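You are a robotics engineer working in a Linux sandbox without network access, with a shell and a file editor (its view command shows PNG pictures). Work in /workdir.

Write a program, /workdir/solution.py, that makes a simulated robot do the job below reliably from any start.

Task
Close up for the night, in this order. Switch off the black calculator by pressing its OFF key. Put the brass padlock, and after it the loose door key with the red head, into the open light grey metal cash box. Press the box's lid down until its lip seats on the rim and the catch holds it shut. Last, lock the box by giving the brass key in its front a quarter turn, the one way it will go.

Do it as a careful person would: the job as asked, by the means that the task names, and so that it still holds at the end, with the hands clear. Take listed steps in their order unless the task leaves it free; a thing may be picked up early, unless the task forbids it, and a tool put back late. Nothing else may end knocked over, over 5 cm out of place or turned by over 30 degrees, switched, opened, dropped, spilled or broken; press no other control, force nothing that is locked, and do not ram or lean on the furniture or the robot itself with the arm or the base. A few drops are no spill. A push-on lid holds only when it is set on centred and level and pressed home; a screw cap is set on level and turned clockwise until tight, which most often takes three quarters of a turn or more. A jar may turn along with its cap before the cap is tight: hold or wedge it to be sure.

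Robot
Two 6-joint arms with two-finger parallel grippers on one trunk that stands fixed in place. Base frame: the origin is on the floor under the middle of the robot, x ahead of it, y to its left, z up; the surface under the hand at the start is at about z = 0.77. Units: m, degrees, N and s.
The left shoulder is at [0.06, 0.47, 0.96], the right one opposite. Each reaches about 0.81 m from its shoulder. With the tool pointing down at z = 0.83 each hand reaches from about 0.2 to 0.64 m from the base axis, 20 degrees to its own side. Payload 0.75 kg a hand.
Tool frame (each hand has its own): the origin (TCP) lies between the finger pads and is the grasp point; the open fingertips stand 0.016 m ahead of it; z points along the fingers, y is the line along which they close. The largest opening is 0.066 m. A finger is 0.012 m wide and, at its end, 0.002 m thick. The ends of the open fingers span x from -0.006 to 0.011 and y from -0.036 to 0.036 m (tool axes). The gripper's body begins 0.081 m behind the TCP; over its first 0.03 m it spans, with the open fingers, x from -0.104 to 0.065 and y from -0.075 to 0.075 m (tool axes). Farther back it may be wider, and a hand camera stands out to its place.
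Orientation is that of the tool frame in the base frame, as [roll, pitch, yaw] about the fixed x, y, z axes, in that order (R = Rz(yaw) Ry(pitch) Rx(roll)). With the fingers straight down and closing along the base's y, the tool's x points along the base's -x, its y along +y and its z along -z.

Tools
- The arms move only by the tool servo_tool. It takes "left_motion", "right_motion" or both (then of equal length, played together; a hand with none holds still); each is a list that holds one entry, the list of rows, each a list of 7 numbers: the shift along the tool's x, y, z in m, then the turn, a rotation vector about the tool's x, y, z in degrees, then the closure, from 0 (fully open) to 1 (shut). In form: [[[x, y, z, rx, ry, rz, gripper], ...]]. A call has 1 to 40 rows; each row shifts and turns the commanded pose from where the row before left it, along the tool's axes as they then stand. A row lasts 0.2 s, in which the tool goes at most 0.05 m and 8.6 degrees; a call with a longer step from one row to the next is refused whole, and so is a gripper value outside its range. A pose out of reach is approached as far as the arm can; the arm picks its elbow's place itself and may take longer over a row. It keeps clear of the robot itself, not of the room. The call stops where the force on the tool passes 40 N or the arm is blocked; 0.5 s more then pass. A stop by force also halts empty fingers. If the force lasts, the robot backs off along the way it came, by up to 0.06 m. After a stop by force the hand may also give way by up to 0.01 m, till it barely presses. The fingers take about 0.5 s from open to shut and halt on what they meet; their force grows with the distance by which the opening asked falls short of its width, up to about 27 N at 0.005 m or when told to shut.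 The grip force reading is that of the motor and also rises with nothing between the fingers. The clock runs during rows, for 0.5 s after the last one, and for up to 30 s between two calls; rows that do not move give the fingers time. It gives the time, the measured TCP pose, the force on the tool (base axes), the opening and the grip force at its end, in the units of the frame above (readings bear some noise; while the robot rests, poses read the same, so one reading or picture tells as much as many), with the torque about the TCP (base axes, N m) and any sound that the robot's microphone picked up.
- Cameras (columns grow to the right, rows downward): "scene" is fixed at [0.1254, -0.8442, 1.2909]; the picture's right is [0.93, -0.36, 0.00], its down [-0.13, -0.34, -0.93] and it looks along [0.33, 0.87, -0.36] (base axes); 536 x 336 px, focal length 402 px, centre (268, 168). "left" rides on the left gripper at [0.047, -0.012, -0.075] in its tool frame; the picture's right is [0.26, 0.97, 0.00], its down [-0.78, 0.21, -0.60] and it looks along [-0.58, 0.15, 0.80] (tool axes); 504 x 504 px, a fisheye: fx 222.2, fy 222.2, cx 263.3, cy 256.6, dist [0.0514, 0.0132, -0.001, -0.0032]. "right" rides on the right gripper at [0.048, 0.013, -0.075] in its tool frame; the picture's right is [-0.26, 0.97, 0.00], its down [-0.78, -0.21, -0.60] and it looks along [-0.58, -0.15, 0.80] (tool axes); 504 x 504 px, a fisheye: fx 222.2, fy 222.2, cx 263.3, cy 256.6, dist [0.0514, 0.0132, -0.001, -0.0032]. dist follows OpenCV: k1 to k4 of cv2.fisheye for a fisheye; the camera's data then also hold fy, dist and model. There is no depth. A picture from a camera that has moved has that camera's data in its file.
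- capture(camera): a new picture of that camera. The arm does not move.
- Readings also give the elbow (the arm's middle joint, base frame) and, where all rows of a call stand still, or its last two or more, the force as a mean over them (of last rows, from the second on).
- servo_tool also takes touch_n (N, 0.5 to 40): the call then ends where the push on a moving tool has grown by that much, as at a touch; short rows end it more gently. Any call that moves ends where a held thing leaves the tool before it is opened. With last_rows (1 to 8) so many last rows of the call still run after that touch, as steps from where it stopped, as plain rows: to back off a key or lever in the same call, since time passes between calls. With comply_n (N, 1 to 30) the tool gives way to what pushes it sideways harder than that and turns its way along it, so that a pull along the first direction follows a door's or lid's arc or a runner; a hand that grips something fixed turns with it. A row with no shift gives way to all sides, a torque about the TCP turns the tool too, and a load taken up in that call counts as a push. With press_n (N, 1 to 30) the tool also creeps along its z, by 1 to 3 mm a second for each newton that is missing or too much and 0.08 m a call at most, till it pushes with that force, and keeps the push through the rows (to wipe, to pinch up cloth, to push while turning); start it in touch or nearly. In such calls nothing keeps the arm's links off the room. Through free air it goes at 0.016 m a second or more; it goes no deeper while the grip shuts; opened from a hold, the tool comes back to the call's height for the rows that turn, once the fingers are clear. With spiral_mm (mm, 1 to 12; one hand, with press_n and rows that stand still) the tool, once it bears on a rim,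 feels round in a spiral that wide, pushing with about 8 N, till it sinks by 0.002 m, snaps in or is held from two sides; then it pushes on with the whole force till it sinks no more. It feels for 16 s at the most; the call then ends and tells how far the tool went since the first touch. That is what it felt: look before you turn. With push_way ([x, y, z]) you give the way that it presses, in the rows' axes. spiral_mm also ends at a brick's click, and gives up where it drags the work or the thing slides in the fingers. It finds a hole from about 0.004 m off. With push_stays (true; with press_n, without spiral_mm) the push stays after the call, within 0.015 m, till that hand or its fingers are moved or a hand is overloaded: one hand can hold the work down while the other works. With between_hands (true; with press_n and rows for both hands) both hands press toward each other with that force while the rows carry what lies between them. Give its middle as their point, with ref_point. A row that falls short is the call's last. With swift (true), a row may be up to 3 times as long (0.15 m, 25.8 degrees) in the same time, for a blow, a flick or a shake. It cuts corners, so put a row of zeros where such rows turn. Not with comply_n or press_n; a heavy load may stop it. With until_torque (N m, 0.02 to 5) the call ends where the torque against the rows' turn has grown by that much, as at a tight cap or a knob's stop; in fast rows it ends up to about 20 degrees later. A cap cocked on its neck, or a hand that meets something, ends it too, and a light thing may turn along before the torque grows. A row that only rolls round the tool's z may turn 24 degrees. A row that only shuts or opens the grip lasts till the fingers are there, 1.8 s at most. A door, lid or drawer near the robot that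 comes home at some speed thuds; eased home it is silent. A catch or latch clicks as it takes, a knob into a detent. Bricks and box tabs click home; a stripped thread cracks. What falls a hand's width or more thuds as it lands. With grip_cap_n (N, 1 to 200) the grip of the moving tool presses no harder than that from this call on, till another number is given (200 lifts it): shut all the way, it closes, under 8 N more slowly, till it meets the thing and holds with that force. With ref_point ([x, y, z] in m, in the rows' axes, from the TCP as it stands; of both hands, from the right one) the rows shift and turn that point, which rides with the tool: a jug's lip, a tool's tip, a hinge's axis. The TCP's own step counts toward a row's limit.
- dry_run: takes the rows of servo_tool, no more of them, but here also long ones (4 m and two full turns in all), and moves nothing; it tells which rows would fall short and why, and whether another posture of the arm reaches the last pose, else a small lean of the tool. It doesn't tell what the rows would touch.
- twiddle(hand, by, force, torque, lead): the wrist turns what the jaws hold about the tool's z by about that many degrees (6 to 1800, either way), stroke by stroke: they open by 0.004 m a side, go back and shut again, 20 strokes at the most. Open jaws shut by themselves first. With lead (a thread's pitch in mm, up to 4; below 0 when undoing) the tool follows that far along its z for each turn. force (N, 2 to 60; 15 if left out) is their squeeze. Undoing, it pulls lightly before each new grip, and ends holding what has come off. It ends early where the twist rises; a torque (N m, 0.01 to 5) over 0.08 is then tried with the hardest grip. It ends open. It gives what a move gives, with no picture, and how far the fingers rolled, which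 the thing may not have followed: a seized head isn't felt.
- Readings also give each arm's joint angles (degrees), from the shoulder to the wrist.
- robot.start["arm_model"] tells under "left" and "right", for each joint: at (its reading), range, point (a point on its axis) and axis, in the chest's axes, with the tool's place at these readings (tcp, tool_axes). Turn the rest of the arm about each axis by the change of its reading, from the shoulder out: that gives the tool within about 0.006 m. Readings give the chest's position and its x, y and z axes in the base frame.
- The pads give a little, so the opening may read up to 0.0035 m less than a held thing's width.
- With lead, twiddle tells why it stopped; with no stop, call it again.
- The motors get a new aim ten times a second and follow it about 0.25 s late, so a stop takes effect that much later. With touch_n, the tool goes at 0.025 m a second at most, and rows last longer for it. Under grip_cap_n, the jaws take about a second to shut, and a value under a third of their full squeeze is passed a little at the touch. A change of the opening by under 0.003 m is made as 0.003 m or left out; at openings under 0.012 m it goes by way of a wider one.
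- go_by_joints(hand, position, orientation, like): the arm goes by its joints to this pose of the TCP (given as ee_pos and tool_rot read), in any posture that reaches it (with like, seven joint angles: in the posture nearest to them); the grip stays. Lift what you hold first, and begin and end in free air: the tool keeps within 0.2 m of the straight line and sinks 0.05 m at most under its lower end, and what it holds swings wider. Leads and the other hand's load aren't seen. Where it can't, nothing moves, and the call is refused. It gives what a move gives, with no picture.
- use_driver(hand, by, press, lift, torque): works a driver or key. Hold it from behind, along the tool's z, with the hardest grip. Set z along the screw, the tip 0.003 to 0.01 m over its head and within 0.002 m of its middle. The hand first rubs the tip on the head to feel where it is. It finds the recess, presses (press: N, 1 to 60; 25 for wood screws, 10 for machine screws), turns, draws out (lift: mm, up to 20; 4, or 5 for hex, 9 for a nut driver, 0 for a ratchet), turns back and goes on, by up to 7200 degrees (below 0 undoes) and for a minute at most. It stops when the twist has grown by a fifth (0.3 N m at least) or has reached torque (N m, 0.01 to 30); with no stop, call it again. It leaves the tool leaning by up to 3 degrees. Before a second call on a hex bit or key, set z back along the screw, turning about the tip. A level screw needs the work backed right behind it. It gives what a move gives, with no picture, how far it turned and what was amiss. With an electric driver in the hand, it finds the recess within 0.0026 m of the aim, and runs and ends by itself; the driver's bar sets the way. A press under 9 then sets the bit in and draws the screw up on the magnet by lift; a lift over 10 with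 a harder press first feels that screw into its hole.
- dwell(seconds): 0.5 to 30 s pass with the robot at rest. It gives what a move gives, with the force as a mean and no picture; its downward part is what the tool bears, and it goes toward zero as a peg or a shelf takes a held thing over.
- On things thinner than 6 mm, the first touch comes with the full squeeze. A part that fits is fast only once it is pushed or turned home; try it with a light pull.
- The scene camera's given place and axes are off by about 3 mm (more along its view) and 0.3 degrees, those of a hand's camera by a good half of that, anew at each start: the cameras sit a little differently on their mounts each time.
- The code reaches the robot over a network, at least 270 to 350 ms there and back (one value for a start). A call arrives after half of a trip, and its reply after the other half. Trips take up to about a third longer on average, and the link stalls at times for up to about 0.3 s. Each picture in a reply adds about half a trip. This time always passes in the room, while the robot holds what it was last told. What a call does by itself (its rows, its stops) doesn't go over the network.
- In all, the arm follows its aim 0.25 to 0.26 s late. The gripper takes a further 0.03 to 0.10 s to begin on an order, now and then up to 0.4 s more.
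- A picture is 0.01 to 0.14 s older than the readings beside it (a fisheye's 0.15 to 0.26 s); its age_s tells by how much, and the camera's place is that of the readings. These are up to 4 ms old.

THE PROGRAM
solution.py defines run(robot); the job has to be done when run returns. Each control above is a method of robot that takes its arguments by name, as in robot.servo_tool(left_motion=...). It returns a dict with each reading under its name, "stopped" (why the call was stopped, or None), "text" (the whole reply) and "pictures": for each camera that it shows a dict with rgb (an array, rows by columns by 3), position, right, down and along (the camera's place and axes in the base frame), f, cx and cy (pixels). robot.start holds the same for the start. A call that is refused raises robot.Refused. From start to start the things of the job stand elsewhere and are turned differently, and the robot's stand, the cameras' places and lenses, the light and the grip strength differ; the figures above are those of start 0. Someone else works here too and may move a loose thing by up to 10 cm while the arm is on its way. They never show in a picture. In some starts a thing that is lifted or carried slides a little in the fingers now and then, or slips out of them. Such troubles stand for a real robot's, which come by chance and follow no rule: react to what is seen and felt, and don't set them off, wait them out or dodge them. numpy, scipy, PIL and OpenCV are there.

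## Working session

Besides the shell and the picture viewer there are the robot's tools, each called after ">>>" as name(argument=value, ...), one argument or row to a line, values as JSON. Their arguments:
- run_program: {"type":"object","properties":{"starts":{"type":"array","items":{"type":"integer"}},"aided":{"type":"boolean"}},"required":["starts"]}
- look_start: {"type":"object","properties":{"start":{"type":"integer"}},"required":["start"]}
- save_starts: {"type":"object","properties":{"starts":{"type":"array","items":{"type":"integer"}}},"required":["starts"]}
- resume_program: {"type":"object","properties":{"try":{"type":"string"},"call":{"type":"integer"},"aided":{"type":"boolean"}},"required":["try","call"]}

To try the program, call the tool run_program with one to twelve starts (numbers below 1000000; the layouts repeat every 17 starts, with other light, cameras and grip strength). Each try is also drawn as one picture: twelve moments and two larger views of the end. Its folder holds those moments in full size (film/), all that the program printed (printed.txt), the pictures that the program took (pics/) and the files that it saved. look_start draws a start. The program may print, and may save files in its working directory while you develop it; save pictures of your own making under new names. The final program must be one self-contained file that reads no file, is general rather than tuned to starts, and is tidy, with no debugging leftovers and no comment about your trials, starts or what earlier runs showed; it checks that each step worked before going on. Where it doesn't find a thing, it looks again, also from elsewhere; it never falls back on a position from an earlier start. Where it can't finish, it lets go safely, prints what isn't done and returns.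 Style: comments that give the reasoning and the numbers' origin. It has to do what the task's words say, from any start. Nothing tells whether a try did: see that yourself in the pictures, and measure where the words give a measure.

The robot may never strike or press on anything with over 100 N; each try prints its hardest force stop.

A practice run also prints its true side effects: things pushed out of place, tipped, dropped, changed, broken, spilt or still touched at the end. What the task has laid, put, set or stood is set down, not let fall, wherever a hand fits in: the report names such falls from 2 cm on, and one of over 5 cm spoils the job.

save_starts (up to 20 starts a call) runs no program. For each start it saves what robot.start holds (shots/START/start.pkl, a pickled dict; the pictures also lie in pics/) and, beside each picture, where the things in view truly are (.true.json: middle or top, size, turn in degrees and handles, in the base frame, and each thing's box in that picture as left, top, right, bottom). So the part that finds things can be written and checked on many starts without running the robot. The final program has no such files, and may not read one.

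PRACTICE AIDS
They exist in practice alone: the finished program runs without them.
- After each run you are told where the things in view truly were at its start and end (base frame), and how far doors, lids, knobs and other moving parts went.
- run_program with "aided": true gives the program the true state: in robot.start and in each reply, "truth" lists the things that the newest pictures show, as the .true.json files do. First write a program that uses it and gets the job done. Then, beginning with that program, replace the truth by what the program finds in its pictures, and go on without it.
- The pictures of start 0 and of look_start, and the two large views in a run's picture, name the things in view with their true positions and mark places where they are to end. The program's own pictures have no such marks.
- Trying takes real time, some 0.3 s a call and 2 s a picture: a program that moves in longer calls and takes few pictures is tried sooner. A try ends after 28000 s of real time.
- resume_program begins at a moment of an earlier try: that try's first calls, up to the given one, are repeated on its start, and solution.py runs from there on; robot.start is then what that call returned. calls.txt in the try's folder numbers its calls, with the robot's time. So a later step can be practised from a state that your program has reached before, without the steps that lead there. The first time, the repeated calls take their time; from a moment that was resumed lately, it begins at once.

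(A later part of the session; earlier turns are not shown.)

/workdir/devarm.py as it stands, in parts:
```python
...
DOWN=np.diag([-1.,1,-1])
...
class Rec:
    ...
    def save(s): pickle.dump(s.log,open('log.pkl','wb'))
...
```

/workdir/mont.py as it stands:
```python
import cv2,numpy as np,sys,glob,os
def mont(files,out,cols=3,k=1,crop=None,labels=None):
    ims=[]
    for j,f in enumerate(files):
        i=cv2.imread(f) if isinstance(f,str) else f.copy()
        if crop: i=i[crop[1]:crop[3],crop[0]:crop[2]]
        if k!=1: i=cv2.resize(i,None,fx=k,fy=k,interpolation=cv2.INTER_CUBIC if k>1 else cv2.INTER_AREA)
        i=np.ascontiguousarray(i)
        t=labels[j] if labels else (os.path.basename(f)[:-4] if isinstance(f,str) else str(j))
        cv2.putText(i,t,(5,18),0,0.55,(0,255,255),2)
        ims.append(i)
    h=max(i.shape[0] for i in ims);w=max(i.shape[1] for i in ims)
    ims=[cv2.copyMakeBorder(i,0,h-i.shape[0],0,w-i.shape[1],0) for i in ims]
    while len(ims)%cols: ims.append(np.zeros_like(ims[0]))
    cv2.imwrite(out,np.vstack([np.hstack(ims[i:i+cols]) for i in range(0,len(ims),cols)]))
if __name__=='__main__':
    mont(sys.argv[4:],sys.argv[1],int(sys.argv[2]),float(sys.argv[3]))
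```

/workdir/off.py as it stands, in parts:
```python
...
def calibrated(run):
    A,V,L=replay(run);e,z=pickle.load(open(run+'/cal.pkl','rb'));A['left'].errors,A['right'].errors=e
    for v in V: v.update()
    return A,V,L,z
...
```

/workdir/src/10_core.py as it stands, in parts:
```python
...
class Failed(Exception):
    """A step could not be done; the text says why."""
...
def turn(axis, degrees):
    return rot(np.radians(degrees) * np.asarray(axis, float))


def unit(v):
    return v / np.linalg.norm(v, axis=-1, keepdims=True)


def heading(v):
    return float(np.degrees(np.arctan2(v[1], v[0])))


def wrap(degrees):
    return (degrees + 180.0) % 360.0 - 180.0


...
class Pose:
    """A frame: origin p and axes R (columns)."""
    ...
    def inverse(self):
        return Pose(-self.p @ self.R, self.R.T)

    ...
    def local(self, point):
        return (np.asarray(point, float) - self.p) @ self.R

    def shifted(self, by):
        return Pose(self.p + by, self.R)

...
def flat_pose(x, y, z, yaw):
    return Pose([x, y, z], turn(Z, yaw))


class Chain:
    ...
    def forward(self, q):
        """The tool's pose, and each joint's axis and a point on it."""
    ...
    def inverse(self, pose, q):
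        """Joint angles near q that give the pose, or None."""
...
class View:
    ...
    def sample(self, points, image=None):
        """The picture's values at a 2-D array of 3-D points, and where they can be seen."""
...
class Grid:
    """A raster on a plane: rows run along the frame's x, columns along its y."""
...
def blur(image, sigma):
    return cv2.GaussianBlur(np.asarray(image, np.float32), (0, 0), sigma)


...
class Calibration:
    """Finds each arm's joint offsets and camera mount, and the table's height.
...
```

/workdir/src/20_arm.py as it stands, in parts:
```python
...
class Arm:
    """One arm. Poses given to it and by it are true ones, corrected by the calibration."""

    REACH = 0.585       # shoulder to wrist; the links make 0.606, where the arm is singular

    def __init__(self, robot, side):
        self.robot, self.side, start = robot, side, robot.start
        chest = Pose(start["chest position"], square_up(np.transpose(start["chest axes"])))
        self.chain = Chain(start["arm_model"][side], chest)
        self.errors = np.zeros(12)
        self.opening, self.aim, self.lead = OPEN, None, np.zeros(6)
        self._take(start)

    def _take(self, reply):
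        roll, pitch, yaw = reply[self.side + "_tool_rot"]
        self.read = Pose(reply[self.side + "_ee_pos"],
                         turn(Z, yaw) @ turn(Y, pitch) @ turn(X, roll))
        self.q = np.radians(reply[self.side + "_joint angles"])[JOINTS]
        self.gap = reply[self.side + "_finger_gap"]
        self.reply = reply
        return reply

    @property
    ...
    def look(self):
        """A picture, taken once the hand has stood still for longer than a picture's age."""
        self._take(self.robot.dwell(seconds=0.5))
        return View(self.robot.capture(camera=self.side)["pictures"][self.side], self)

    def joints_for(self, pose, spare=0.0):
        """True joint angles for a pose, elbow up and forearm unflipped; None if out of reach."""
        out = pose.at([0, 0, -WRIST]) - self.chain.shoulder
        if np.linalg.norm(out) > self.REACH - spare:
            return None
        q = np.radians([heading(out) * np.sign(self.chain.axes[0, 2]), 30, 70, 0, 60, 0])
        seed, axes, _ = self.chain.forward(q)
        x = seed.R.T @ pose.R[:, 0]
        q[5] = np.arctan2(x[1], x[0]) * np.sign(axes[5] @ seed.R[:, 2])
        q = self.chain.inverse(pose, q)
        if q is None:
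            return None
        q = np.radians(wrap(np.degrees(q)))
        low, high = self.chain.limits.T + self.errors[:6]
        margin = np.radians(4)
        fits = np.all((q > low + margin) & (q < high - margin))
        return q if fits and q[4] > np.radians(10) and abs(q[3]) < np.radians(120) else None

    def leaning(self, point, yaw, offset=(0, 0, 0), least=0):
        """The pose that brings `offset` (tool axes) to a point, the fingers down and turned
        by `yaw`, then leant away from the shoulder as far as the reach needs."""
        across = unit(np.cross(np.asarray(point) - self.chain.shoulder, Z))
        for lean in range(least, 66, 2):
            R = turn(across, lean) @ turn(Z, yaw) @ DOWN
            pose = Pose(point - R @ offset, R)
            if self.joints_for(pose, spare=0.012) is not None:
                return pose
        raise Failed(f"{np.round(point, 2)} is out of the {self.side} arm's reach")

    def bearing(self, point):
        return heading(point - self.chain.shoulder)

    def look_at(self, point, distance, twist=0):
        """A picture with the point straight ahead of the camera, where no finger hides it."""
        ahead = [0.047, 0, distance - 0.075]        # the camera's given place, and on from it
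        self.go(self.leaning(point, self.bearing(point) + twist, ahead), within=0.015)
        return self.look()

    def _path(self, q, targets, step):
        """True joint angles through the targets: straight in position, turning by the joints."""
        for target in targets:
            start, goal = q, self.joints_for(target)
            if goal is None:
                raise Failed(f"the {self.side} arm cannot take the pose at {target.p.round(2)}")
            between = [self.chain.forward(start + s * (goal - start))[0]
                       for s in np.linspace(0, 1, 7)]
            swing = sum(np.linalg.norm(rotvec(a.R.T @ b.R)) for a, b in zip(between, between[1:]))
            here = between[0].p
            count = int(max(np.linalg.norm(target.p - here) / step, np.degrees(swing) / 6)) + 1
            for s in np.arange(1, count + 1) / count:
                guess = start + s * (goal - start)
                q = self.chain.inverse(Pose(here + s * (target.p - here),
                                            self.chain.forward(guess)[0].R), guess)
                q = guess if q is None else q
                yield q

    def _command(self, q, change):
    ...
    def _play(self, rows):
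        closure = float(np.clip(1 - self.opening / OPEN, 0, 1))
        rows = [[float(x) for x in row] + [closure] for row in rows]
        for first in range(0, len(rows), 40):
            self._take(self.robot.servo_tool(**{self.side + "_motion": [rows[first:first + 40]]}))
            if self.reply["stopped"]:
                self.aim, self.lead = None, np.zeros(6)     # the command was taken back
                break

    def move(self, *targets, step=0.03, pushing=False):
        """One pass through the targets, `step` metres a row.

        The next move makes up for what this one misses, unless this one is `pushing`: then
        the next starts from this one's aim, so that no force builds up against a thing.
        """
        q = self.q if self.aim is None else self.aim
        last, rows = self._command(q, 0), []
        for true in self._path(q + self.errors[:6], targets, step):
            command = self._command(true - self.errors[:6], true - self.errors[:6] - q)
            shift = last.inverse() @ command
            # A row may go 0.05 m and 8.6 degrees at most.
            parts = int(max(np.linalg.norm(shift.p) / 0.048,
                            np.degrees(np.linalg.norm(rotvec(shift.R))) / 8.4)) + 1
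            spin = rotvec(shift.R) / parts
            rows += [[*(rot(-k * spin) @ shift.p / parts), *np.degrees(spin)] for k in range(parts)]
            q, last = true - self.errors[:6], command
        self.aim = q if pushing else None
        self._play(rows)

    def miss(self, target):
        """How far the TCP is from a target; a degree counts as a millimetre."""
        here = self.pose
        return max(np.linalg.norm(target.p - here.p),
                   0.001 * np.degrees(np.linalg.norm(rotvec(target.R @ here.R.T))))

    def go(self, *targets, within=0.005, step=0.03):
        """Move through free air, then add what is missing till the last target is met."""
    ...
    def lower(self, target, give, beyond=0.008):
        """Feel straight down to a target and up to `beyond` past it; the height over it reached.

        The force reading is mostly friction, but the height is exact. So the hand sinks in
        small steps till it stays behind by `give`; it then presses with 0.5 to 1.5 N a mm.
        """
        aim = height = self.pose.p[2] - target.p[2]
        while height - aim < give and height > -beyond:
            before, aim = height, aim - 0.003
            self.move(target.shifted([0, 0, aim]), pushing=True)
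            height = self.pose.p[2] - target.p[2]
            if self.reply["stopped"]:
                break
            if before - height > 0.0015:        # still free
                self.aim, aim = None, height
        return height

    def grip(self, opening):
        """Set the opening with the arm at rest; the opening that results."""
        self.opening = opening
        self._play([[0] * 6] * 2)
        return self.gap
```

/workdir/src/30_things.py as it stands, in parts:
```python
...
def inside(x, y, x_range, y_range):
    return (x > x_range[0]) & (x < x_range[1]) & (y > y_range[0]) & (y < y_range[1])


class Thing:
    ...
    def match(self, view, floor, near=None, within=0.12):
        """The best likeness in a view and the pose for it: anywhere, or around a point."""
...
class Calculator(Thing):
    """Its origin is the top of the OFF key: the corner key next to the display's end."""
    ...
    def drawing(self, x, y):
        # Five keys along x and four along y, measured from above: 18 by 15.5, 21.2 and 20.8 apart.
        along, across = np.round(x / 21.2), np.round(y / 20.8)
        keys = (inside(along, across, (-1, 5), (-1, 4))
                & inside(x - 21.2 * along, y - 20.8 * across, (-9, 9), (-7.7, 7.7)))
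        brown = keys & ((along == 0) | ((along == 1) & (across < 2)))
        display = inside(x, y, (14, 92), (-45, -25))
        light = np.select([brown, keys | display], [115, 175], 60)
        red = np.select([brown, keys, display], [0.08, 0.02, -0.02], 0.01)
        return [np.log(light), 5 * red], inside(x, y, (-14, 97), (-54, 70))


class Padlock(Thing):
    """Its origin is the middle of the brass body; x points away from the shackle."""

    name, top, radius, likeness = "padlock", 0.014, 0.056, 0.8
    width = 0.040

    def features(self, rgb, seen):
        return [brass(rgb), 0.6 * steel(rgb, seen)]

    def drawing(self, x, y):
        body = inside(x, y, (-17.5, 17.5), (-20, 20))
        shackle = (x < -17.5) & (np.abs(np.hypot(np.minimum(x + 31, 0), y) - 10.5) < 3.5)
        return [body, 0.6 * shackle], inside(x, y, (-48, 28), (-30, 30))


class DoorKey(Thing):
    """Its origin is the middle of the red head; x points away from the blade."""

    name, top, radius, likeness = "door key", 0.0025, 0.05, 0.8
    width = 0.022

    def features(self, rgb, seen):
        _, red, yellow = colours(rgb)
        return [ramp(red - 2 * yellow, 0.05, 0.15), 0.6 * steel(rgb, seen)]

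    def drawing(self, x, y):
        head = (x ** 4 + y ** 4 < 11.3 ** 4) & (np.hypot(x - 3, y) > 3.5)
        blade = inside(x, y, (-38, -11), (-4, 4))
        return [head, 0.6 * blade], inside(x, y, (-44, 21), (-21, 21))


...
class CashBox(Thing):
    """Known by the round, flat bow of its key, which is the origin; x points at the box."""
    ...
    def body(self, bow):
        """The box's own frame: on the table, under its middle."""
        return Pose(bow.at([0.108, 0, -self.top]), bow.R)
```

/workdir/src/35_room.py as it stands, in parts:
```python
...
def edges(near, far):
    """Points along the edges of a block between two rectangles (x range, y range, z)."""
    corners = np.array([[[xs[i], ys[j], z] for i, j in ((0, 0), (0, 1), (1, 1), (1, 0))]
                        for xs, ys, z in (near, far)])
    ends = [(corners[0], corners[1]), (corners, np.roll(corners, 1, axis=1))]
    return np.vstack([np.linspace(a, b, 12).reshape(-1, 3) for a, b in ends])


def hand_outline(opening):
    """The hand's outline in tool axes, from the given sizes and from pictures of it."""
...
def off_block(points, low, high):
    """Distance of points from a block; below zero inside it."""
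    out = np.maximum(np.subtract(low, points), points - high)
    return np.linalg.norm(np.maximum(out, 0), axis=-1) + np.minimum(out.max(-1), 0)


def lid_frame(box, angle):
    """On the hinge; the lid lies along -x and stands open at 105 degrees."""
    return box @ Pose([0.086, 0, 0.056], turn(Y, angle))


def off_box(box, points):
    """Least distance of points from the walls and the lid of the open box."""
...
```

```bash
cd /workdir && python3 - <<'E'
s=open('src/20_arm.py').read()
a=s.index("    def leaning(");b=s.index("    def _path(")
s=s[:a]+'''    def bearing(self, point):
        return heading(point - self.chain.shoulder)

    def stretch(self, pose):
        """From the shoulder to the wrist."""
        return pose.at([0, 0, -WRIST]) - self.chain.shoulder

    def leaning(self, point, twist=0, offset=(0, 0, 0), least=0):
        """The pose that brings `offset` (tool axes) to a point: fingers down, camera towards
        the shoulder but for `twist`, then leant away from the shoulder as far as reach needs."""
        across = unit(np.cross(np.asarray(point) - self.chain.shoulder, Z))
        upright = turn(Z, self.bearing(point) + twist) @ DOWN
        for lean in range(least, 66, 2):
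            R = turn(across, lean) @ upright
            pose = Pose(point - R @ offset, R)
            if np.linalg.norm(self.stretch(pose)) < self.REACH - 0.006:
                break
        return pose

    def raised(self, pose, by):
        """A pose lifted, and drawn towards the shoulder if that takes it out of reach."""
        pose = pose.shifted([0, 0, by])
        out = self.stretch(pose)
        reach = np.sqrt(max((self.REACH - 0.001) ** 2 - out[2] ** 2, 0))
        return pose.shifted(-max(np.linalg.norm(out[:2]) - reach, 0) * unit(out * [1, 1, 0]))

'''+s[b:]
s=s.replace("def joints_for(self, pose, spare=0.0):","def joints_for(self, pose):").replace("self.REACH - spare","self.REACH").replace("        out = pose.at([0, 0, -WRIST]) - self.chain.shoulder\n        if np","        out = self.stretch(pose)\n        if np")
s=s.replace("REACH = 0.585 ","REACH = 0.593 ")
s=s.replace("def _path(self, q, targets, step):","def path(self, q, targets, step):").replace("self._path(","self.path(")
s=s.replace('''        self.reply = reply
        return reply
''','''        self.stopped = reply.get("stopped")
        self.clicks += "click" in str(reply.get("heard"))
''').replace('self.reply["stopped"]','self.stopped').replace("self.opening, self.aim, self.lead = OPEN, None, np.zeros(6)","self.opening, self.aim, self.lead, self.clicks = OPEN, None, np.zeros(6), 0")
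s=s.replace('''        aim = height = self.pose.p[2] - target.p[2]
        while height - aim < give and height > -beyond:''','''        aim = height = self.pose.p[2] - target.p[2]
        clicks = self.clicks
        while height - aim < give and height > -beyond and self.clicks == clicks:''').replace("small steps till it stays behind by `give`; it then presses with 0.5 to 1.5 N a mm.","small steps till something clicks or it stays behind by `give`, each millimetre of\n        which presses with 0.5 to 1.5 N.")
open('src/20_arm.py','w').write(s)
s=open('src/30_things.py').read()
s=s.replace('''        return [np.log(light), 5 * red], inside(x, y, (-14, 97), (-54, 70))
''','''        return [np.log(light), 5 * red], inside(x, y, (-14, 97), (-54, 70))

    def is_off(self, view, pose):
        """True if the middle of the display is in view and blank; a digit is half as bright."""
        rgb, seen = view.sample(Grid(pose, (0.028, 0.082), (-0.038, -0.030), 0.0005).points)
        light = blur(rgb.sum(-1), 2)
        return seen.all() and np.percentile(light, 2) > 0.8 * np.median(light)
''')
s=s.replace('''    width = 0.040
''','''    width, tilts = 0.040, (20, 10, 30, 0)   # leant from the start, it lies level in the box
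    extent = ((-0.045, 0.0175), (-0.02, 0.02))
''').replace('''    width = 0.022
''','''    width, tilts = 0.022, (0, 8, 16)        # so thin an edge wants the whole fingertip
    extent = ((-0.039, 0.011), (-0.011, 0.011))
''').replace("class Padlock(Thing):",'''class Loose(Thing):
    """A thing to pick up: across its `width` (along y), the fingers tilted by one of `tilts`."""

    def outline(self):
        return edges((*self.extent, 0), (*self.extent, -self.top))


class Padlock(Loose):''').replace("class DoorKey(Thing)","class DoorKey(Loose)")
open('src/30_things.py','w').write(s)
E
cat > src/40_job.py <<'E'
# ------------------------------------------------------------------- the job

CORNER = np.array([0.008, 0, TIP])      # the lowest point of fingertips that lean
TIPS = np.array([0.0025, 0, TIP])       # the middle of their edge
BOX_FLOOR, LID_TOP = 0.005, 0.086       # over the table
# Places of the TCP, with twist and lean, from which each hand's camera covers its side of the
# table. They differ in every joint, as the calibration needs, and clear the open lid.
OVERVIEW = {"left": [((0.35, 0.12, 1.05), 50, 0), ((0.42, 0.10, 1.06), 45, 30),
                     ((0.33, 0.02, 0.97), -10, 20), ((0.36, 0.04, 0.95), 95, 0)],
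            "right": [((0.36, -0.25, 1.05), -35, 0), ((0.34, -0.30, 0.93), -10, 30),
                      ((0.42, -0.12, 1.00), -115, 0), ((0.47, -0.30, 0.95), 50, 0),
                      ((0.58, -0.27, 1.02), -20, 16)]}
REST = {"left": Pose([0.33, 0.36, 1.05], DOWN), "right": Pose([0.33, -0.36, 1.05], DOWN)}


class Job:
    """The right hand works the calculator and the loose things, the left one the box."""

    def __init__(self, robot):
        self.left, self.right = Arm(robot, "left"), Arm(robot, "right")
        self.calibration = Calibration([self.left, self.right])
        self.calculator, self.cash_box = Calculator(), CashBox()
        self.padlock, self.door_key = Padlock(), DoorKey()
        self.views = {}         # each arm's last overview
        self.seen = {}          # where each thing was last seen
        self.stowed = []        # outlines of what lies in the box

    @property
    def table(self):
        return self.calibration.z

    @property
    def box(self):
        return self.cash_box.body(self.seen[self.cash_box])

    # Getting about

    def travel(self, arm, target, load=None, within=0.005):
        """Up, across and down, no higher than it takes to pass over the box and by its lid."""
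        outline = hand_outline(max(arm.opening, arm.gap))
        outline = outline if load is None else np.vstack([outline, load])
        for height in (0.075, 0.11, 0.16, 0.24):
            way = [arm.raised(pose, max(self.table + height - pose.at(outline)[:, 2].min(), 0))
                   for pose in (arm.pose, target)]
            across = arm.path(arm.joints_for(way[0]), way[1:], 0.02)
            if self.cash_box not in self.seen or all(
                    off_box(self.box, arm.chain.forward(q)[0].at(outline)) > 0.012 for q in across):
                break
        arm.go(*way, target, within=within)

    def rest(self, arm):
        self.travel(arm, REST[arm.side], within=0.02)

    # Looking

    def overview(self, arm, shift=(0, 0, 0)):
        self.views[arm] = []
        for point, twist, lean in OVERVIEW[arm.side]:
            arm.go(arm.leaning(np.add(point, shift), twist, least=lean), within=0.02)
            self.views[arm].append(arm.look())
        return self.views[arm]

    def look_at(self, arm, point, distance, twist=0):
        """A picture with the point straight ahead of the camera, where no finger hides it."""
        ahead = [0.047, 0, distance - 0.075]        # the camera's given place, and on from it
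        self.travel(arm, arm.leaning(point, twist, ahead), within=0.015)
        return arm.look()

    def spot(self, thing, views, near=None):
        """Note a thing's pose if one of the views shows it."""
        score, pose = max((thing.match(view, self.table, near) for view in views),
                          key=lambda match: match[0])
        note(thing.name, score, pose.p, pose.yaw)
        if score >= thing.likeness:
            self.seen[thing] = pose
        return score >= thing.likeness

    def find(self, arm, thing, distance):
        """A close look at a thing, which may have been moved; its pose and the picture."""
        for shift in (None, (0, 0, 0), (-0.06, 0.06, 0.03), (-0.03, -0.08, 0.03)):
            if shift is not None:
                self.rest(arm)
                if not self.spot(thing, self.overview(arm, shift)):
                    continue
            elif thing not in self.seen and not self.spot(thing, self.views[arm]):
                continue
            for farther, twist in ((0, 0), (0, 0), (0.08, -40)):
                expected = self.seen[thing]
                view = self.look_at(arm, expected.at(thing.middle), distance + farther, twist)
                if (self.spot(thing, [view], expected.p)
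                        and np.linalg.norm(self.seen[thing].p - expected.p) < 0.035):
                    return self.seen[thing], view
        raise Failed(f"the {thing.name} is not to be found")

    def calibrate(self):
        for shift in ((0, 0, 0), (-0.05, -0.04, 0.02), (-0.03, 0.04, 0.04)):
            views = []
            for arm in (self.left, self.right):
                views += self.overview(arm, shift)
                arm.go(REST[arm.side], within=0.02)
            if self.calibration.fit(views):
                if not self.spot(self.cash_box, self.views[self.left]):
                    self.find(self.left, self.cash_box, 0.28)
                    self.rest(self.left)
                return
        raise Failed("the hand cameras' pictures do not agree")

    # The calculator

    def switch_off(self):
        arm, calculator, presses = self.right, self.calculator, 0
        for _ in range(7):
            key, view = self.find(arm, calculator, 0.22)
            if presses and calculator.is_off(view, key):
                return
            if presses == 3:
                break
            # The next key is 3 mm away, so aim anew from just above, with the last picture.
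            self.travel(arm, arm.leaning(key.p + 0.035 * Z, 0, CORNER))
            if (self.spot(calculator, [arm.look()], key.p)
                    and np.linalg.norm(self.seen[calculator].p - key.p) < 0.008):
                press = arm.leaning(self.seen[calculator].p, 0, CORNER)
                arm.opening, presses = 0, presses + 1
                arm.go(press.shifted(0.014 * Z), within=0.003, step=0.007)
                arm.lower(press, give=0.005 + 0.003 * presses)
                arm.move(arm.raised(press, 0.035), step=0.015)
                arm.opening = OPEN
        raise Failed("the calculator's display does not go blank")

    # The padlock and the door key

    def grasp(self, thing, pose, opening):
        """The grasp, fingertips on the table, that keeps clear of the box at the least turn."""
        arm, options = self.right, []
        for rank, tilt in enumerate(thing.tilts):
            for yaw in (pose.yaw, pose.yaw + 180):
                R = turn(Z, yaw) @ turn(Y, -tilt) @ DOWN
                low = (R @ (CORNER - TIPS))[2]
                grasp = Pose(pose.p - R @ TIPS - (thing.top + low) * Z, R)
                if all(arm.joints_for(grasp.shifted(h * Z)) is not None for h in (-0.015, 0.04)):
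                    room = off_box(self.box, grasp.at(hand_outline(opening)))
                    twist = abs(wrap(yaw - arm.bearing(pose.p)))
                    options.append((min(room, 0.025) - 0.003 * rank - twist / 1e5, room, grasp))
        if not options or max(options, key=lambda option: option[0])[1] < 0.003:
            raise Failed(f"the hand cannot get at the {thing.name}")
        return max(options, key=lambda option: option[0])[2]

    def holds(self, thing):
        """The pads give, so a held thing reads up to 3.5 mm narrower than it is."""
        return -0.005 < self.right.gap - thing.width < 0.003

    def pick(self, thing):
        """Try to take a thing up; its outline in tool axes, or None."""
        arm, opening = self.right, thing.width + 0.02
        pose, _ = self.find(arm, thing, 0.18)
        grasp = self.grasp(thing, pose, opening)
        arm.opening = opening
        self.travel(arm, grasp.shifted((thing.top + 0.022) * Z), within=0.004)
        # It is still there, unless the picture shows otherwise; glare can hide brass, though.
        if self.spot(thing, [arm.look()], pose.p):
            moved = pose.inverse() @ self.seen[thing]
            if np.linalg.norm(moved.p) > 0.008 or abs(moved.yaw) > 15:
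                arm.opening = OPEN
                return None
        height = arm.lower(grasp, give=0.005)
        note('touch', height)
        if height < 0.007:
            # On the table. Rest there lightly for the thin key; else rise a little.
            grasp = grasp.shifted(height * Z)
            arm.move(grasp.shifted((thing.top / 5 - 0.001) * Z), pushing=True)
            arm.grip(0)
            note('gap', arm.gap)
            if self.holds(thing):
                load = arm.pose.shifted(-height * Z).local(pose.at(thing.outline()))
                arm.move(grasp.shifted(0.015 * Z), step=0.005)
                note('gap', arm.gap)
                if self.holds(thing):
                    return load
                arm.move(grasp.shifted(0.003 * Z), step=0.005)
            arm.grip(opening)
        arm.move(grasp.shifted(0.04 * Z), step=0.015)
        arm.opening = OPEN
        return None

    def berth(self, thing, load, x_range):
        """The pose for setting a load on the box's floor: clear of walls, lid and contents,
        and as level as can be, since the hand has to lean to reach over the wall."""
        arm, options = self.right, []
        outline = np.vstack([hand_outline(thing.width + 0.01), load])
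        for x in np.arange(*x_range, 0.01):
            for y in np.arange(-0.07, 0.03, 0.01):
                point = self.box.at([x, y, BOX_FLOOR])
                for twist in range(-150, 151, 15):
                    pose = arm.leaning(point, twist, TIPS, least=min(thing.tilts[0], 16))
                    pose = pose.shifted((point[2] - pose.at(outline)[:, 2].min()) * Z)
                    points = pose.at(outline)
                    room = min([off_box(self.box, points)]
                               + [off_block(frame.local(points), low, high).min()
                                  for frame, low, high in self.stowed])
                    drop = pose.at(load)[:, 2].mean() - point[2] - thing.top / 2
                    options.append((min(room, 0.02) - drop / 3 - abs(twist) / 1e5, room, drop, pose))
        for _, room, drop, pose in sorted(options, key=lambda option: -option[0]):
            if room > 0.004 and arm.joints_for(pose) is not None:
                note('berth', room, drop, self.box.local(pose.at(TIPS)), pose.R[:, 2])
                return pose
        raise Failed(f"the hand cannot set the {thing.name} down in the box")

    def set_down(self, thing, load, x_range):
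        """Carry a held thing into the box and let go of it on the floor; False if it is lost."""
        arm, berth = self.right, self.berth(thing, load, x_range)
        try:
            self.travel(arm, arm.raised(berth, 0.07), load)
            arm.go(berth.shifted(0.015 * Z), within=0.004, step=0.012)
        except Failed:
            if self.holds(thing):
                raise
        held = self.holds(thing)
        note('gap', arm.gap)
        if held:
            height = arm.lower(berth, give=0.004)
            note('touch', height, arm.gap)
            arm.move(berth.shifted(height * Z))
            arm.grip(thing.width + 0.008)
            arm.move(arm.raised(berth, 0.08), step=0.012)
        return held

    def in_box(self, thing):
        """Look into the box; True if the thing lies there."""
        for distance, twist in ((0.24, 0), (0.30, -50), (0.20, 40)):
            middle = self.box.at([0, -0.03, BOX_FLOOR])
            view = self.look_at(self.right, middle, distance, twist)
            score, pose = thing.match(view, self.table + BOX_FLOOR, middle, within=0.15)
            note('in box', score, self.box.local(pose.p))
            # Against the plain floor a lesser likeness will do.
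            if score > thing.likeness - 0.15 and inside(*self.box.local(pose.p)[:2],
                                                        (-0.08, 0.08), (-0.12, 0.12)):
                self.stowed.append((pose, thing.outline().min(0), thing.outline().max(0)))
                return True
        return False

    def stow(self, thing, x_range):
        """Put a thing into the box, somewhere in x_range of the box's frame."""
        for _ in range(6):
            self.find(self.right, self.cash_box, 0.26)
            load = self.pick(thing)
            if load is not None:
                self.set_down(thing, load, x_range)
                self.right.opening = OPEN
                if self.in_box(thing):
                    return
        raise Failed(f"the {thing.name} does not stay in the hand")

    # The lid

    def fork(self, angle):
        """The open fingers around the lid's left edge, one on each face, at a lid angle.

        Upright, the lid is met from in front, which saves reach; as it comes down the fingers
        dip over to its top side, so that the hand stays above the table.
        """
        dip, slant = np.radians([np.interp(angle, [30, 105], ends)
                                 for ends in ((-30, 25), (10, 25))])
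        for more in np.radians(range(0, 20, 2)):
            z = np.array([np.cos(dip + more) * np.sin(slant), -np.cos(dip + more) * np.cos(slant),
                          np.sin(dip + more)])
            y = unit(z * z[2] - Z)
            pose = lid_frame(self.box, angle) @ Pose([-0.135, 0.11, 0.01],
                                                     np.c_[np.cross(y, z), y, z])
            if self.left.joints_for(pose) is not None:
                break
        return pose

    def lower_lid(self):
        arm, first = self.left, self.fork(105)
        self.travel(arm, Pose(first.at([0, 0, -0.07]), first.R), within=0.003)
        arm.go(first, within=0.003, step=0.012)
        arm.move(*[self.fork(angle) for angle in range(95, 30, -10)], step=0.008)
        # The lid now rests on the lower finger: bring that down to the rim and draw it out.
        R, tip = self.fork(25).R, [0, OPEN / 2 + 0.001, TIP]
        way = [Pose(self.box.at([-0.045, y, z]) - R @ tip, R)
               for y, z in ((0.108, 0.075), (0.112, 0.066), (0.118, 0.062), (0.14, 0.058))]
        arm.move(way[0], step=0.008)
        arm.move(*way[1:], step=0.002)
        arm.move(way[-1].shifted(self.box.R @ [0, 0.03, 0.08]))

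    def press_lid(self, give):
        """Press the lid above its catch; how far its top then stands over that of a shut one."""
        arm = self.left
        press = arm.leaning(self.box.at([-0.062, 0, LID_TOP]), 0, CORNER, least=10)
        arm.opening = 0
        self.travel(arm, press.shifted(0.03 * Z))
        height = arm.lower(press, give)
        arm.move(arm.raised(press, 0.04), step=0.015)
        arm.opening = OPEN
        return height

    def shut_lid(self):
        self.rest(self.right)
        self.find(self.left, self.cash_box, 0.28)
        self.lower_lid()
        note('clicks', self.left.clicks)
        self.find(self.left, self.cash_box, 0.28)
        note('lid', self.press_lid(0.012), self.left.clicks)

    # The lock

    def at_bow(self, roll, back=0.0):
        """The TCP at the bow's middle, pitched away from the box, rolled about the key's axis."""
        bow = self.seen[self.cash_box]
        pose = bow @ Pose(np.zeros(3), turn(X, roll) @ turn(Y, -32) @ DOWN)
        return Pose(pose.at([-0.001, 0, -back]), pose.R)

    def lock(self):
        arm = self.left
        self.find(arm, self.cash_box, 0.18)
        arm.opening = 0.04
        self.travel(arm, self.at_bow(0, 0.05))
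        for _ in range(4):
            arm.go(self.at_bow(0), within=0.0015, step=0.01)
            gap = arm.grip(0)
            to_go = np.degrees(np.arcsin(np.clip((gap - 0.0025) / 0.021, 0, 1)))
            note('bow', gap, to_go, arm.clicks)
            stroke = min(to_go + 3, 50)
            arm.move(*[self.at_bow(-roll) for roll in np.linspace(0, stroke, 8)[1:]])
            note('turned', arm.gap, arm.miss(self.at_bow(-stroke)), arm.clicks)
            arm.grip(0.04)
            if to_go < 5:
                break
        arm.move(self.at_bow(0, 0.05), step=0.01)
        arm.opening = OPEN


def run(robot):
    job = Job(robot)
    job.calibrate()
    job.switch_off()
    job.stow(job.padlock, (0.02, 0.045))
    job.stow(job.door_key, (-0.04, 0.045))
    job.shut_lid()
    job.lock()
    job.rest(job.left)
E
cat > solution.py <<'E'
import sys,glob,pickle;sys.path.insert(0,'/workdir')
exec(''.join(open(f).read() for f in sorted(glob.glob('/workdir/src/*.py'))))
from devarm import Rec
np.set_printoptions(precision=4,suppress=True,linewidth=200)
REC=[];JOBS=[]
def note(*a): print(len(REC[0].log)-1,*[round(float(x),4) if isinstance(x,(float,np.floating)) else x for x in a])
_run=run;_init=Job.__init__
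def init(s,r): _init(s,r);JOBS.append(s)
Job.__init__=init
def run(robot):
    robot=Rec(robot);REC[:]=[robot];JOBS.clear()
    try: _run(robot)
    finally:
        robot.save();j=JOBS[0];pickle.dump(([j.left.errors,j.right.errors],j.table),open('cal.pkl','wb'))
        for i,(n,k,o) in enumerate(robot.log):
            if o.get('stopped') or o.get('heard'): print('  call',i,o.get('heard'),(o.get('stopped') or '')[:150])
E
cat > /tmp/a.py <<'E'
from off import *
A,V,L,z=calibrated('runs/008_start17')
class R: start=L[0][2]
def note(*a): print(*a)
j=Job(R)
for b in((.5,.12),(.55,.07),(.5,-.03),(.5,.07)):
    j.seen[j.cash_box]=flat_pose(b[0]-.108,b[1],.77+.0345,0);l=j.left
    print(b,[ (lambda p:(round(float(np.linalg.norm(l.stretch(p))),3),l.joints_for(p) is not None))(j.fork(a)) for a in (105,95,75,55,35,25)],[l.joints_for(j.at_bow(r)) is not None for r in (0,-25,-50)])
    t0=time.time();th=j.padlock;p=flat_pose(.4,-.2,.784,30);g=j.grasp(th,p,.06);load=g.local(p.at(th.outline()));j.stowed=[]
    P=j.berth(th,load,(.02,.045));fr=P@g.inverse()@p;fr=flat_pose(*fr.p[:2],.789,fr.yaw);j.stowed=[(fr,th.outline().min(0),th.outline().max(0))]
    th=j.door_key;p=flat_pose(.45,-.2,.7725,30);g=j.grasp(th,p,.042);load=g.local(p.at(th.outline()));j.berth(th,load,(-.04,.045));print(time.time()-t0)
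E
python3 -c "exec(open('/tmp/a.py').read())"
```

```text
(0.5, 0.12) [(0.522, True), (0.504, True), (0.48, True), (0.466, True), (0.451, True), (0.43, True)] [True, True, False]Traceback (most recent call last):
  File "<string>", line 1, in <module>
    exec(open('/tmp/a.py').read())
    ~~~~^^^^^^^^^^^^^^^^^^^^^^^^^^
  File "<string>", line 10, in <module>
  File "<string>", line 958, in berth
NameError: name 'note' is not defined. Did you mean: 'None'?
```

```bash
cd /workdir && echo "def note(*a): print(*a)" >> off.py && cat >> /tmp/a.py <<'E'
print(np.degrees(l.chain.limits).T)
for b in((.5,.12),(.55,.07),(.5,-.03),(.5,.07)):
    j.seen[j.cash_box]=flat_pose(b[0]-.108,b[1],.77+.0345,0);q=l.joints_for(j.at_bow(0))
    for r in range(0,-65,-5):
        q=l.chain.inverse(j.at_bow(r),q)
        if r%20==0 or r==-50: print(b,r,np.degrees(q).round(0))
E
python3 -c "exec(open('/tmp/a.py').read())"
```

```text
(0.5, 0.12) [(0.522, True), (0.504, True), (0.48, True), (0.466, True), (0.451, True), (0.43, True)] [True, True, False]
berth 0.017641774800405567 0.025319315480417333 [ 0.02   -0.06    0.0241] [ 0.3474  0.4001 -0.848 ]
berth 0.011957020693566627 0.012600135579570156 [-0.03   -0.04    0.0234] [ 0.2807  0.3763 -0.8829]
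2.0002994537353516
(0.55, 0.07) [(0.58, True), (0.561, True), (0.537, True), (0.523, True), (0.509, True), (0.489, True)] [True, True, False]
berth 0.014924258688587348 0.025319315480417333 [ 0.02   -0.06    0.0241] [ 0.3859  0.3631 -0.848 ]
berth 0.01204238191511739 0.010245756407187475 [-0.03   -0.05    0.0194] [ 0.2784  0.2965 -0.9135]
1.8216545581817627
(0.5, -0.03) [(0.564, True), (0.544, True), (0.518, True), (0.505, True), (0.495, True), (0.478, True)] [True, True, False]
berth 0.023681911820356824 0.002969928507991499 [0.02   0.01   0.0093] [ 0.2209  0.2161 -0.9511]
berth 0.019968693499937837 0.006842511015347803 [-0.02   -0.06    0.0095] [ 0.  0. -1.]
1.2622792720794678
(0.5, 0.07) [(0.532, True), (0.513, True), (0.488, True), (0.474, True), (0.461, True), (0.441, True)] [True, True, False]
berth 0.015669744742964134 0.007735183262362561 [ 0.02   -0.06    0.0139] [ 0.2592  0.2704 -0.9272]
berth 0.019392363598940112 0.01701563401189829 [0.04   0.01   0.0321] [ 0.4569  0.5233 -0.7193]
1.5995936393737793
[[-175. -104.    2. -175. -105. -175.]
 [ 175.   70.  178.  175.  126.  175.]]
(0.5, 0.12) 0 [ 57.  31. 104. -48.  36.  95.]
(0.5, 0.12) -20 [ 52.  26. 116. -79.  14. 132.]
(0.5, 0.12) -40 [  47.   27.  125. -178.   21.  237.]
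(0.5, 0.12) -50 [  44.   30.  128. -190.   35.  251.]
(0.5, 0.12) -60 [  42.   34.  129. -195.   48.  258.]
(0.55, 0.07) 0 [ 55.  41.  84. -40.  43.  82.]
(0.55, 0.07) -20 [ 51.  35.  98. -49.  17. 101.]
(0.55, 0.07) -40 [  46.   35.  108. -178.   12.  236.]
(0.55, 0.07) -50 [  44.   36.  111. -193.   25.  255.]
(0.55, 0.07) -60 [  42.   39.  113. -198.   38.  262.]
(0.5, -0.03) 0 [ 66.  53.  61. -35.  57.  83.]
(0.5, -0.03) -20 [ 63.  44.  81. -42.  30. 101.]
(0.5, -0.03) -40 [  60.   41.   95. -111.   11.  178.]
(0.5, -0.03) -50 [  58.   41.   99. -160.   18.  231.]
(0.5, -0.03) -60 [  57.   43.  102. -175.   31.  250.]
(0.5, 0.07) 0 [ 60.  37.  92. -43.  42.  91.]
(0.5, 0.07) -20 [ 56.  31. 106. -62.  18. 118.]
(0.5, 0.07) -40 [  52.   31.  116. -164.   17.  226.]
(0.5, 0.07) -50 [  50.   33.  119. -182.   29.  247.]
(0.5, 0.07) -60 [  48.   36.  121. -188.   43.  256.]
```

```bash
cd /workdir && python3 - <<'E'
s=open('src/30_things.py').read()
s=s.replace("width, tilts = 0.040, (20, 10, 30, 0)   # leant from the start, it lies level in the box","width, most_tilt = 0.040, 30").replace("width, tilts = 0.022, (0, 8, 16)        # so thin an edge wants the whole fingertip","width, most_tilt = 0.022, 0     # so thin an edge wants the fingertips' whole edge")
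s=s.replace("the fingers tilted by one of `tilts`.","the fingers tilted `most_tilt` at most.")
open('src/30_things.py','w').write(s)
s=open('src/40_job.py').read()
s=s.replace('''        """The grasp, fingertips on the table, that keeps clear of the box at the least turn."""
        arm, options = self.right, []
        for rank, tilt in enumerate(thing.tilts):
''','''        """The grasp, fingertips on the table, that keeps clear of the box. It is tilted as the
        hand will have to lean in the box, so that the thing comes to lie level there."""
        arm, options = self.right, []
        there = arm.leaning(self.box.at([0.02, -0.06, BOX_FLOOR]), 0, TIPS)
        wanted = min(np.degrees(np.arccos(-there.R[2, 2])), thing.most_tilt)
        for tilt in range(0, 31, 5):
''').replace("options.append((min(room, 0.025) - 0.003 * rank - twist / 1e5, room, grasp))","worth = min(room, 0.02) - abs(tilt - wanted) / 3000 - twist / 1e5\n                    options.append((worth, room, grasp))")
s=s.replace("pose = arm.leaning(point, twist, TIPS, least=min(thing.tilts[0], 16))","pose = arm.leaning(point, twist, TIPS)")
s=s.replace("min(room, 0.02) - drop / 3","min(room, 0.015) - drop / 3")
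s=s.replace("for _ in range(4):\n            arm.go(self.at_bow(0)","for _ in range(7):\n            arm.go(self.at_bow(0)").replace("stroke = min(to_go + 3, 50)","stroke = min(to_go + 3, 20)")
open('src/40_job.py','w').write(s)
E
```

```text
(no output)
```

>>> run_program(
  starts=[17],
  aided=true,
)

```text
start 17: the program ran to its end; ended at 382 s after 199 calls; force stops 0; side effects: none; picture: runs/011_start17/film.png
truly, at the start (base frame, m): off key middle [0.665, -0.183, 0.787], slid to -0.0 (shut 0.0, open 0.002); padlock middle [0.421, -0.281, 0.779], turned -155.0 degrees; cash box top [0.5, 0.07, 0.775], turned -90.0 degrees; door key middle [0.476, -0.142, 0.772], turned 3.0 degrees; cash box lid middle [0.63, 0.071, 0.905], turned to 105.0 degrees (shut 0.0, open 105.0); cash box key middle [0.393, 0.07, 0.804], turned to 90.0 degrees (shut 0.0, open 90.0); cash box middle [0.5, 0.07, 0.798], turned -90.0 degrees
truly, at the end (base frame, m): off key middle [0.664, -0.183, 0.787], slid to -0.0 (shut 0.0, open 0.002); cash box lid middle [0.504, 0.067, 0.848], turned to -0.0 degrees (shut 0.0, open 105.0); cash box key middle [0.399, 0.076, 0.804], turned to -0.0 degrees (shut 0.0, open 90.0); lace mat middle [0.376, -0.188, 0.771], turned -88.0 degrees; fibre tag middle [0.61, 0.39, 0.771], turned -74.0 degrees; fibre tag middle [0.61, 0.31, 0.771], turned -82.0 degrees; fibre tag middle [0.61, 0.23, 0.771], turned -90.0 degrees; tape roll middle [0.58, 0.58, 0.794], turned -90.0 degrees; cash box middle [0.506, 0.066, 0.798], turned -95.0 degrees
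truly, parts that move: off key slides from 0 (shut) to 2 (open) mm: -0 at the start, -0 to 2 on the way, -0 at the end; cash box lid turns from 0 (shut) to 105 (open) degrees: 105 at the start, -0 to 105 on the way, -0 at the end; cash box key turns from 0 (shut) to 90 (open) degrees: 90 at the start, -0 to 90 on the way, -0 at the end; clear key slides from 0 (shut) to 2 (open) mm: -0 at the start, -0 to -0 on the way, -0 at the end; equals key slides from 0 (shut) to 2 (open) mm: -0 at the start, -0 to -0 on the way, -0 at the end; minus key slides from 0 (shut) to 2 (open) mm: -0 at the start, -0 to -0 on the way, -0 at the end; point key slides from 0 (shut) to 2 (open) mm: -0 at the start, -0 to -0 on the way, -0 at the end; plus key slides from 0 (shut) to 2 (open) mm: -0 at the start, -0 to -0 on the way, -0 at the end
29 cash box 0.9088 [0.3909 0.0703 0.8066] 0.0
29 calculator 0.7783 [ 0.6661 -0.183   0.7901] 10.0
32 calculator 0.7897 [ 0.6676 -0.1825  0.7901] 8.5
35 calculator 0.7662 [ 0.6672 -0.1821  0.7901] 8.5
46 calculator 0.8102 [ 0.6667 -0.1826  0.7901] 8.5
49 cash box 0.8994 [0.3955 0.071  0.8066] -1.5
49 padlock 0.9342 [ 0.4161 -0.2683  0.7861] 111.5
52 padlock 0.9506 [ 0.4165 -0.2691  0.7861] 113.0
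55 padlock 0.926 [ 0.4175 -0.2687  0.7861] 111.5
70 touch 0.0012
72 gap 0.0394
73 gap 0.0394
73 berth 0.015 0.0069 [ 0.03   -0.06    0.0152] [ 0.286   0.2892 -0.9135]
75 gap 0.0394
78 touch 0.0052 0.0394
84 in box 0.8211 [ 0.03   -0.0594  0.019 ]
87 cash box 0.8974 [0.3942 0.071  0.8066] -1.5
87 door key 0.9583 [ 0.4639 -0.1424  0.7746] -178.5
90 door key 0.973 [ 0.4668 -0.1409  0.7746] -178.5
93 door key 0.9556 [ 0.4669 -0.1408  0.7746] -177.0
103 touch 0.0013
105 gap 0.0
110 cash box 0.8945 [0.3942 0.071  0.8066] -1.5
113 door key 0.9729 [ 0.4696 -0.1407  0.7746] -177.0
116 door key 0.9578 [ 0.4691 -0.14    0.7746] -177.0
127 touch 0.0013
129 gap 0.0219
130 gap 0.0219
130 berth 0.0173 0.0062 [-0.02   -0.05    0.0133] [ 0.1799  0.2088 -0.9613]
132 gap 0.0218
141 touch -0.0033 0.0218
147 in box 0.9295 [-0.0208 -0.0499  0.0075]
151 cash box 0.902 [0.3929 0.0709 0.8066] -1.5
159 clicks 1
162 cash box 0.9242 [0.3982 0.0796 0.8066] -8.5
180 lid -0.0017 1
183 cash box 0.9286 [0.3989 0.0763 0.8066] -8.5
186 bow 0.0214 64.1581 1
187 turned 0.0214 0.0016 1
190 bow 0.0208 60.6251 1
191 turned 0.0197 0.0016 1
195 bow 0.003 1.3643 1
196 turned 0.003 0.0015 1
  call 42 click 
  call 158 click
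```

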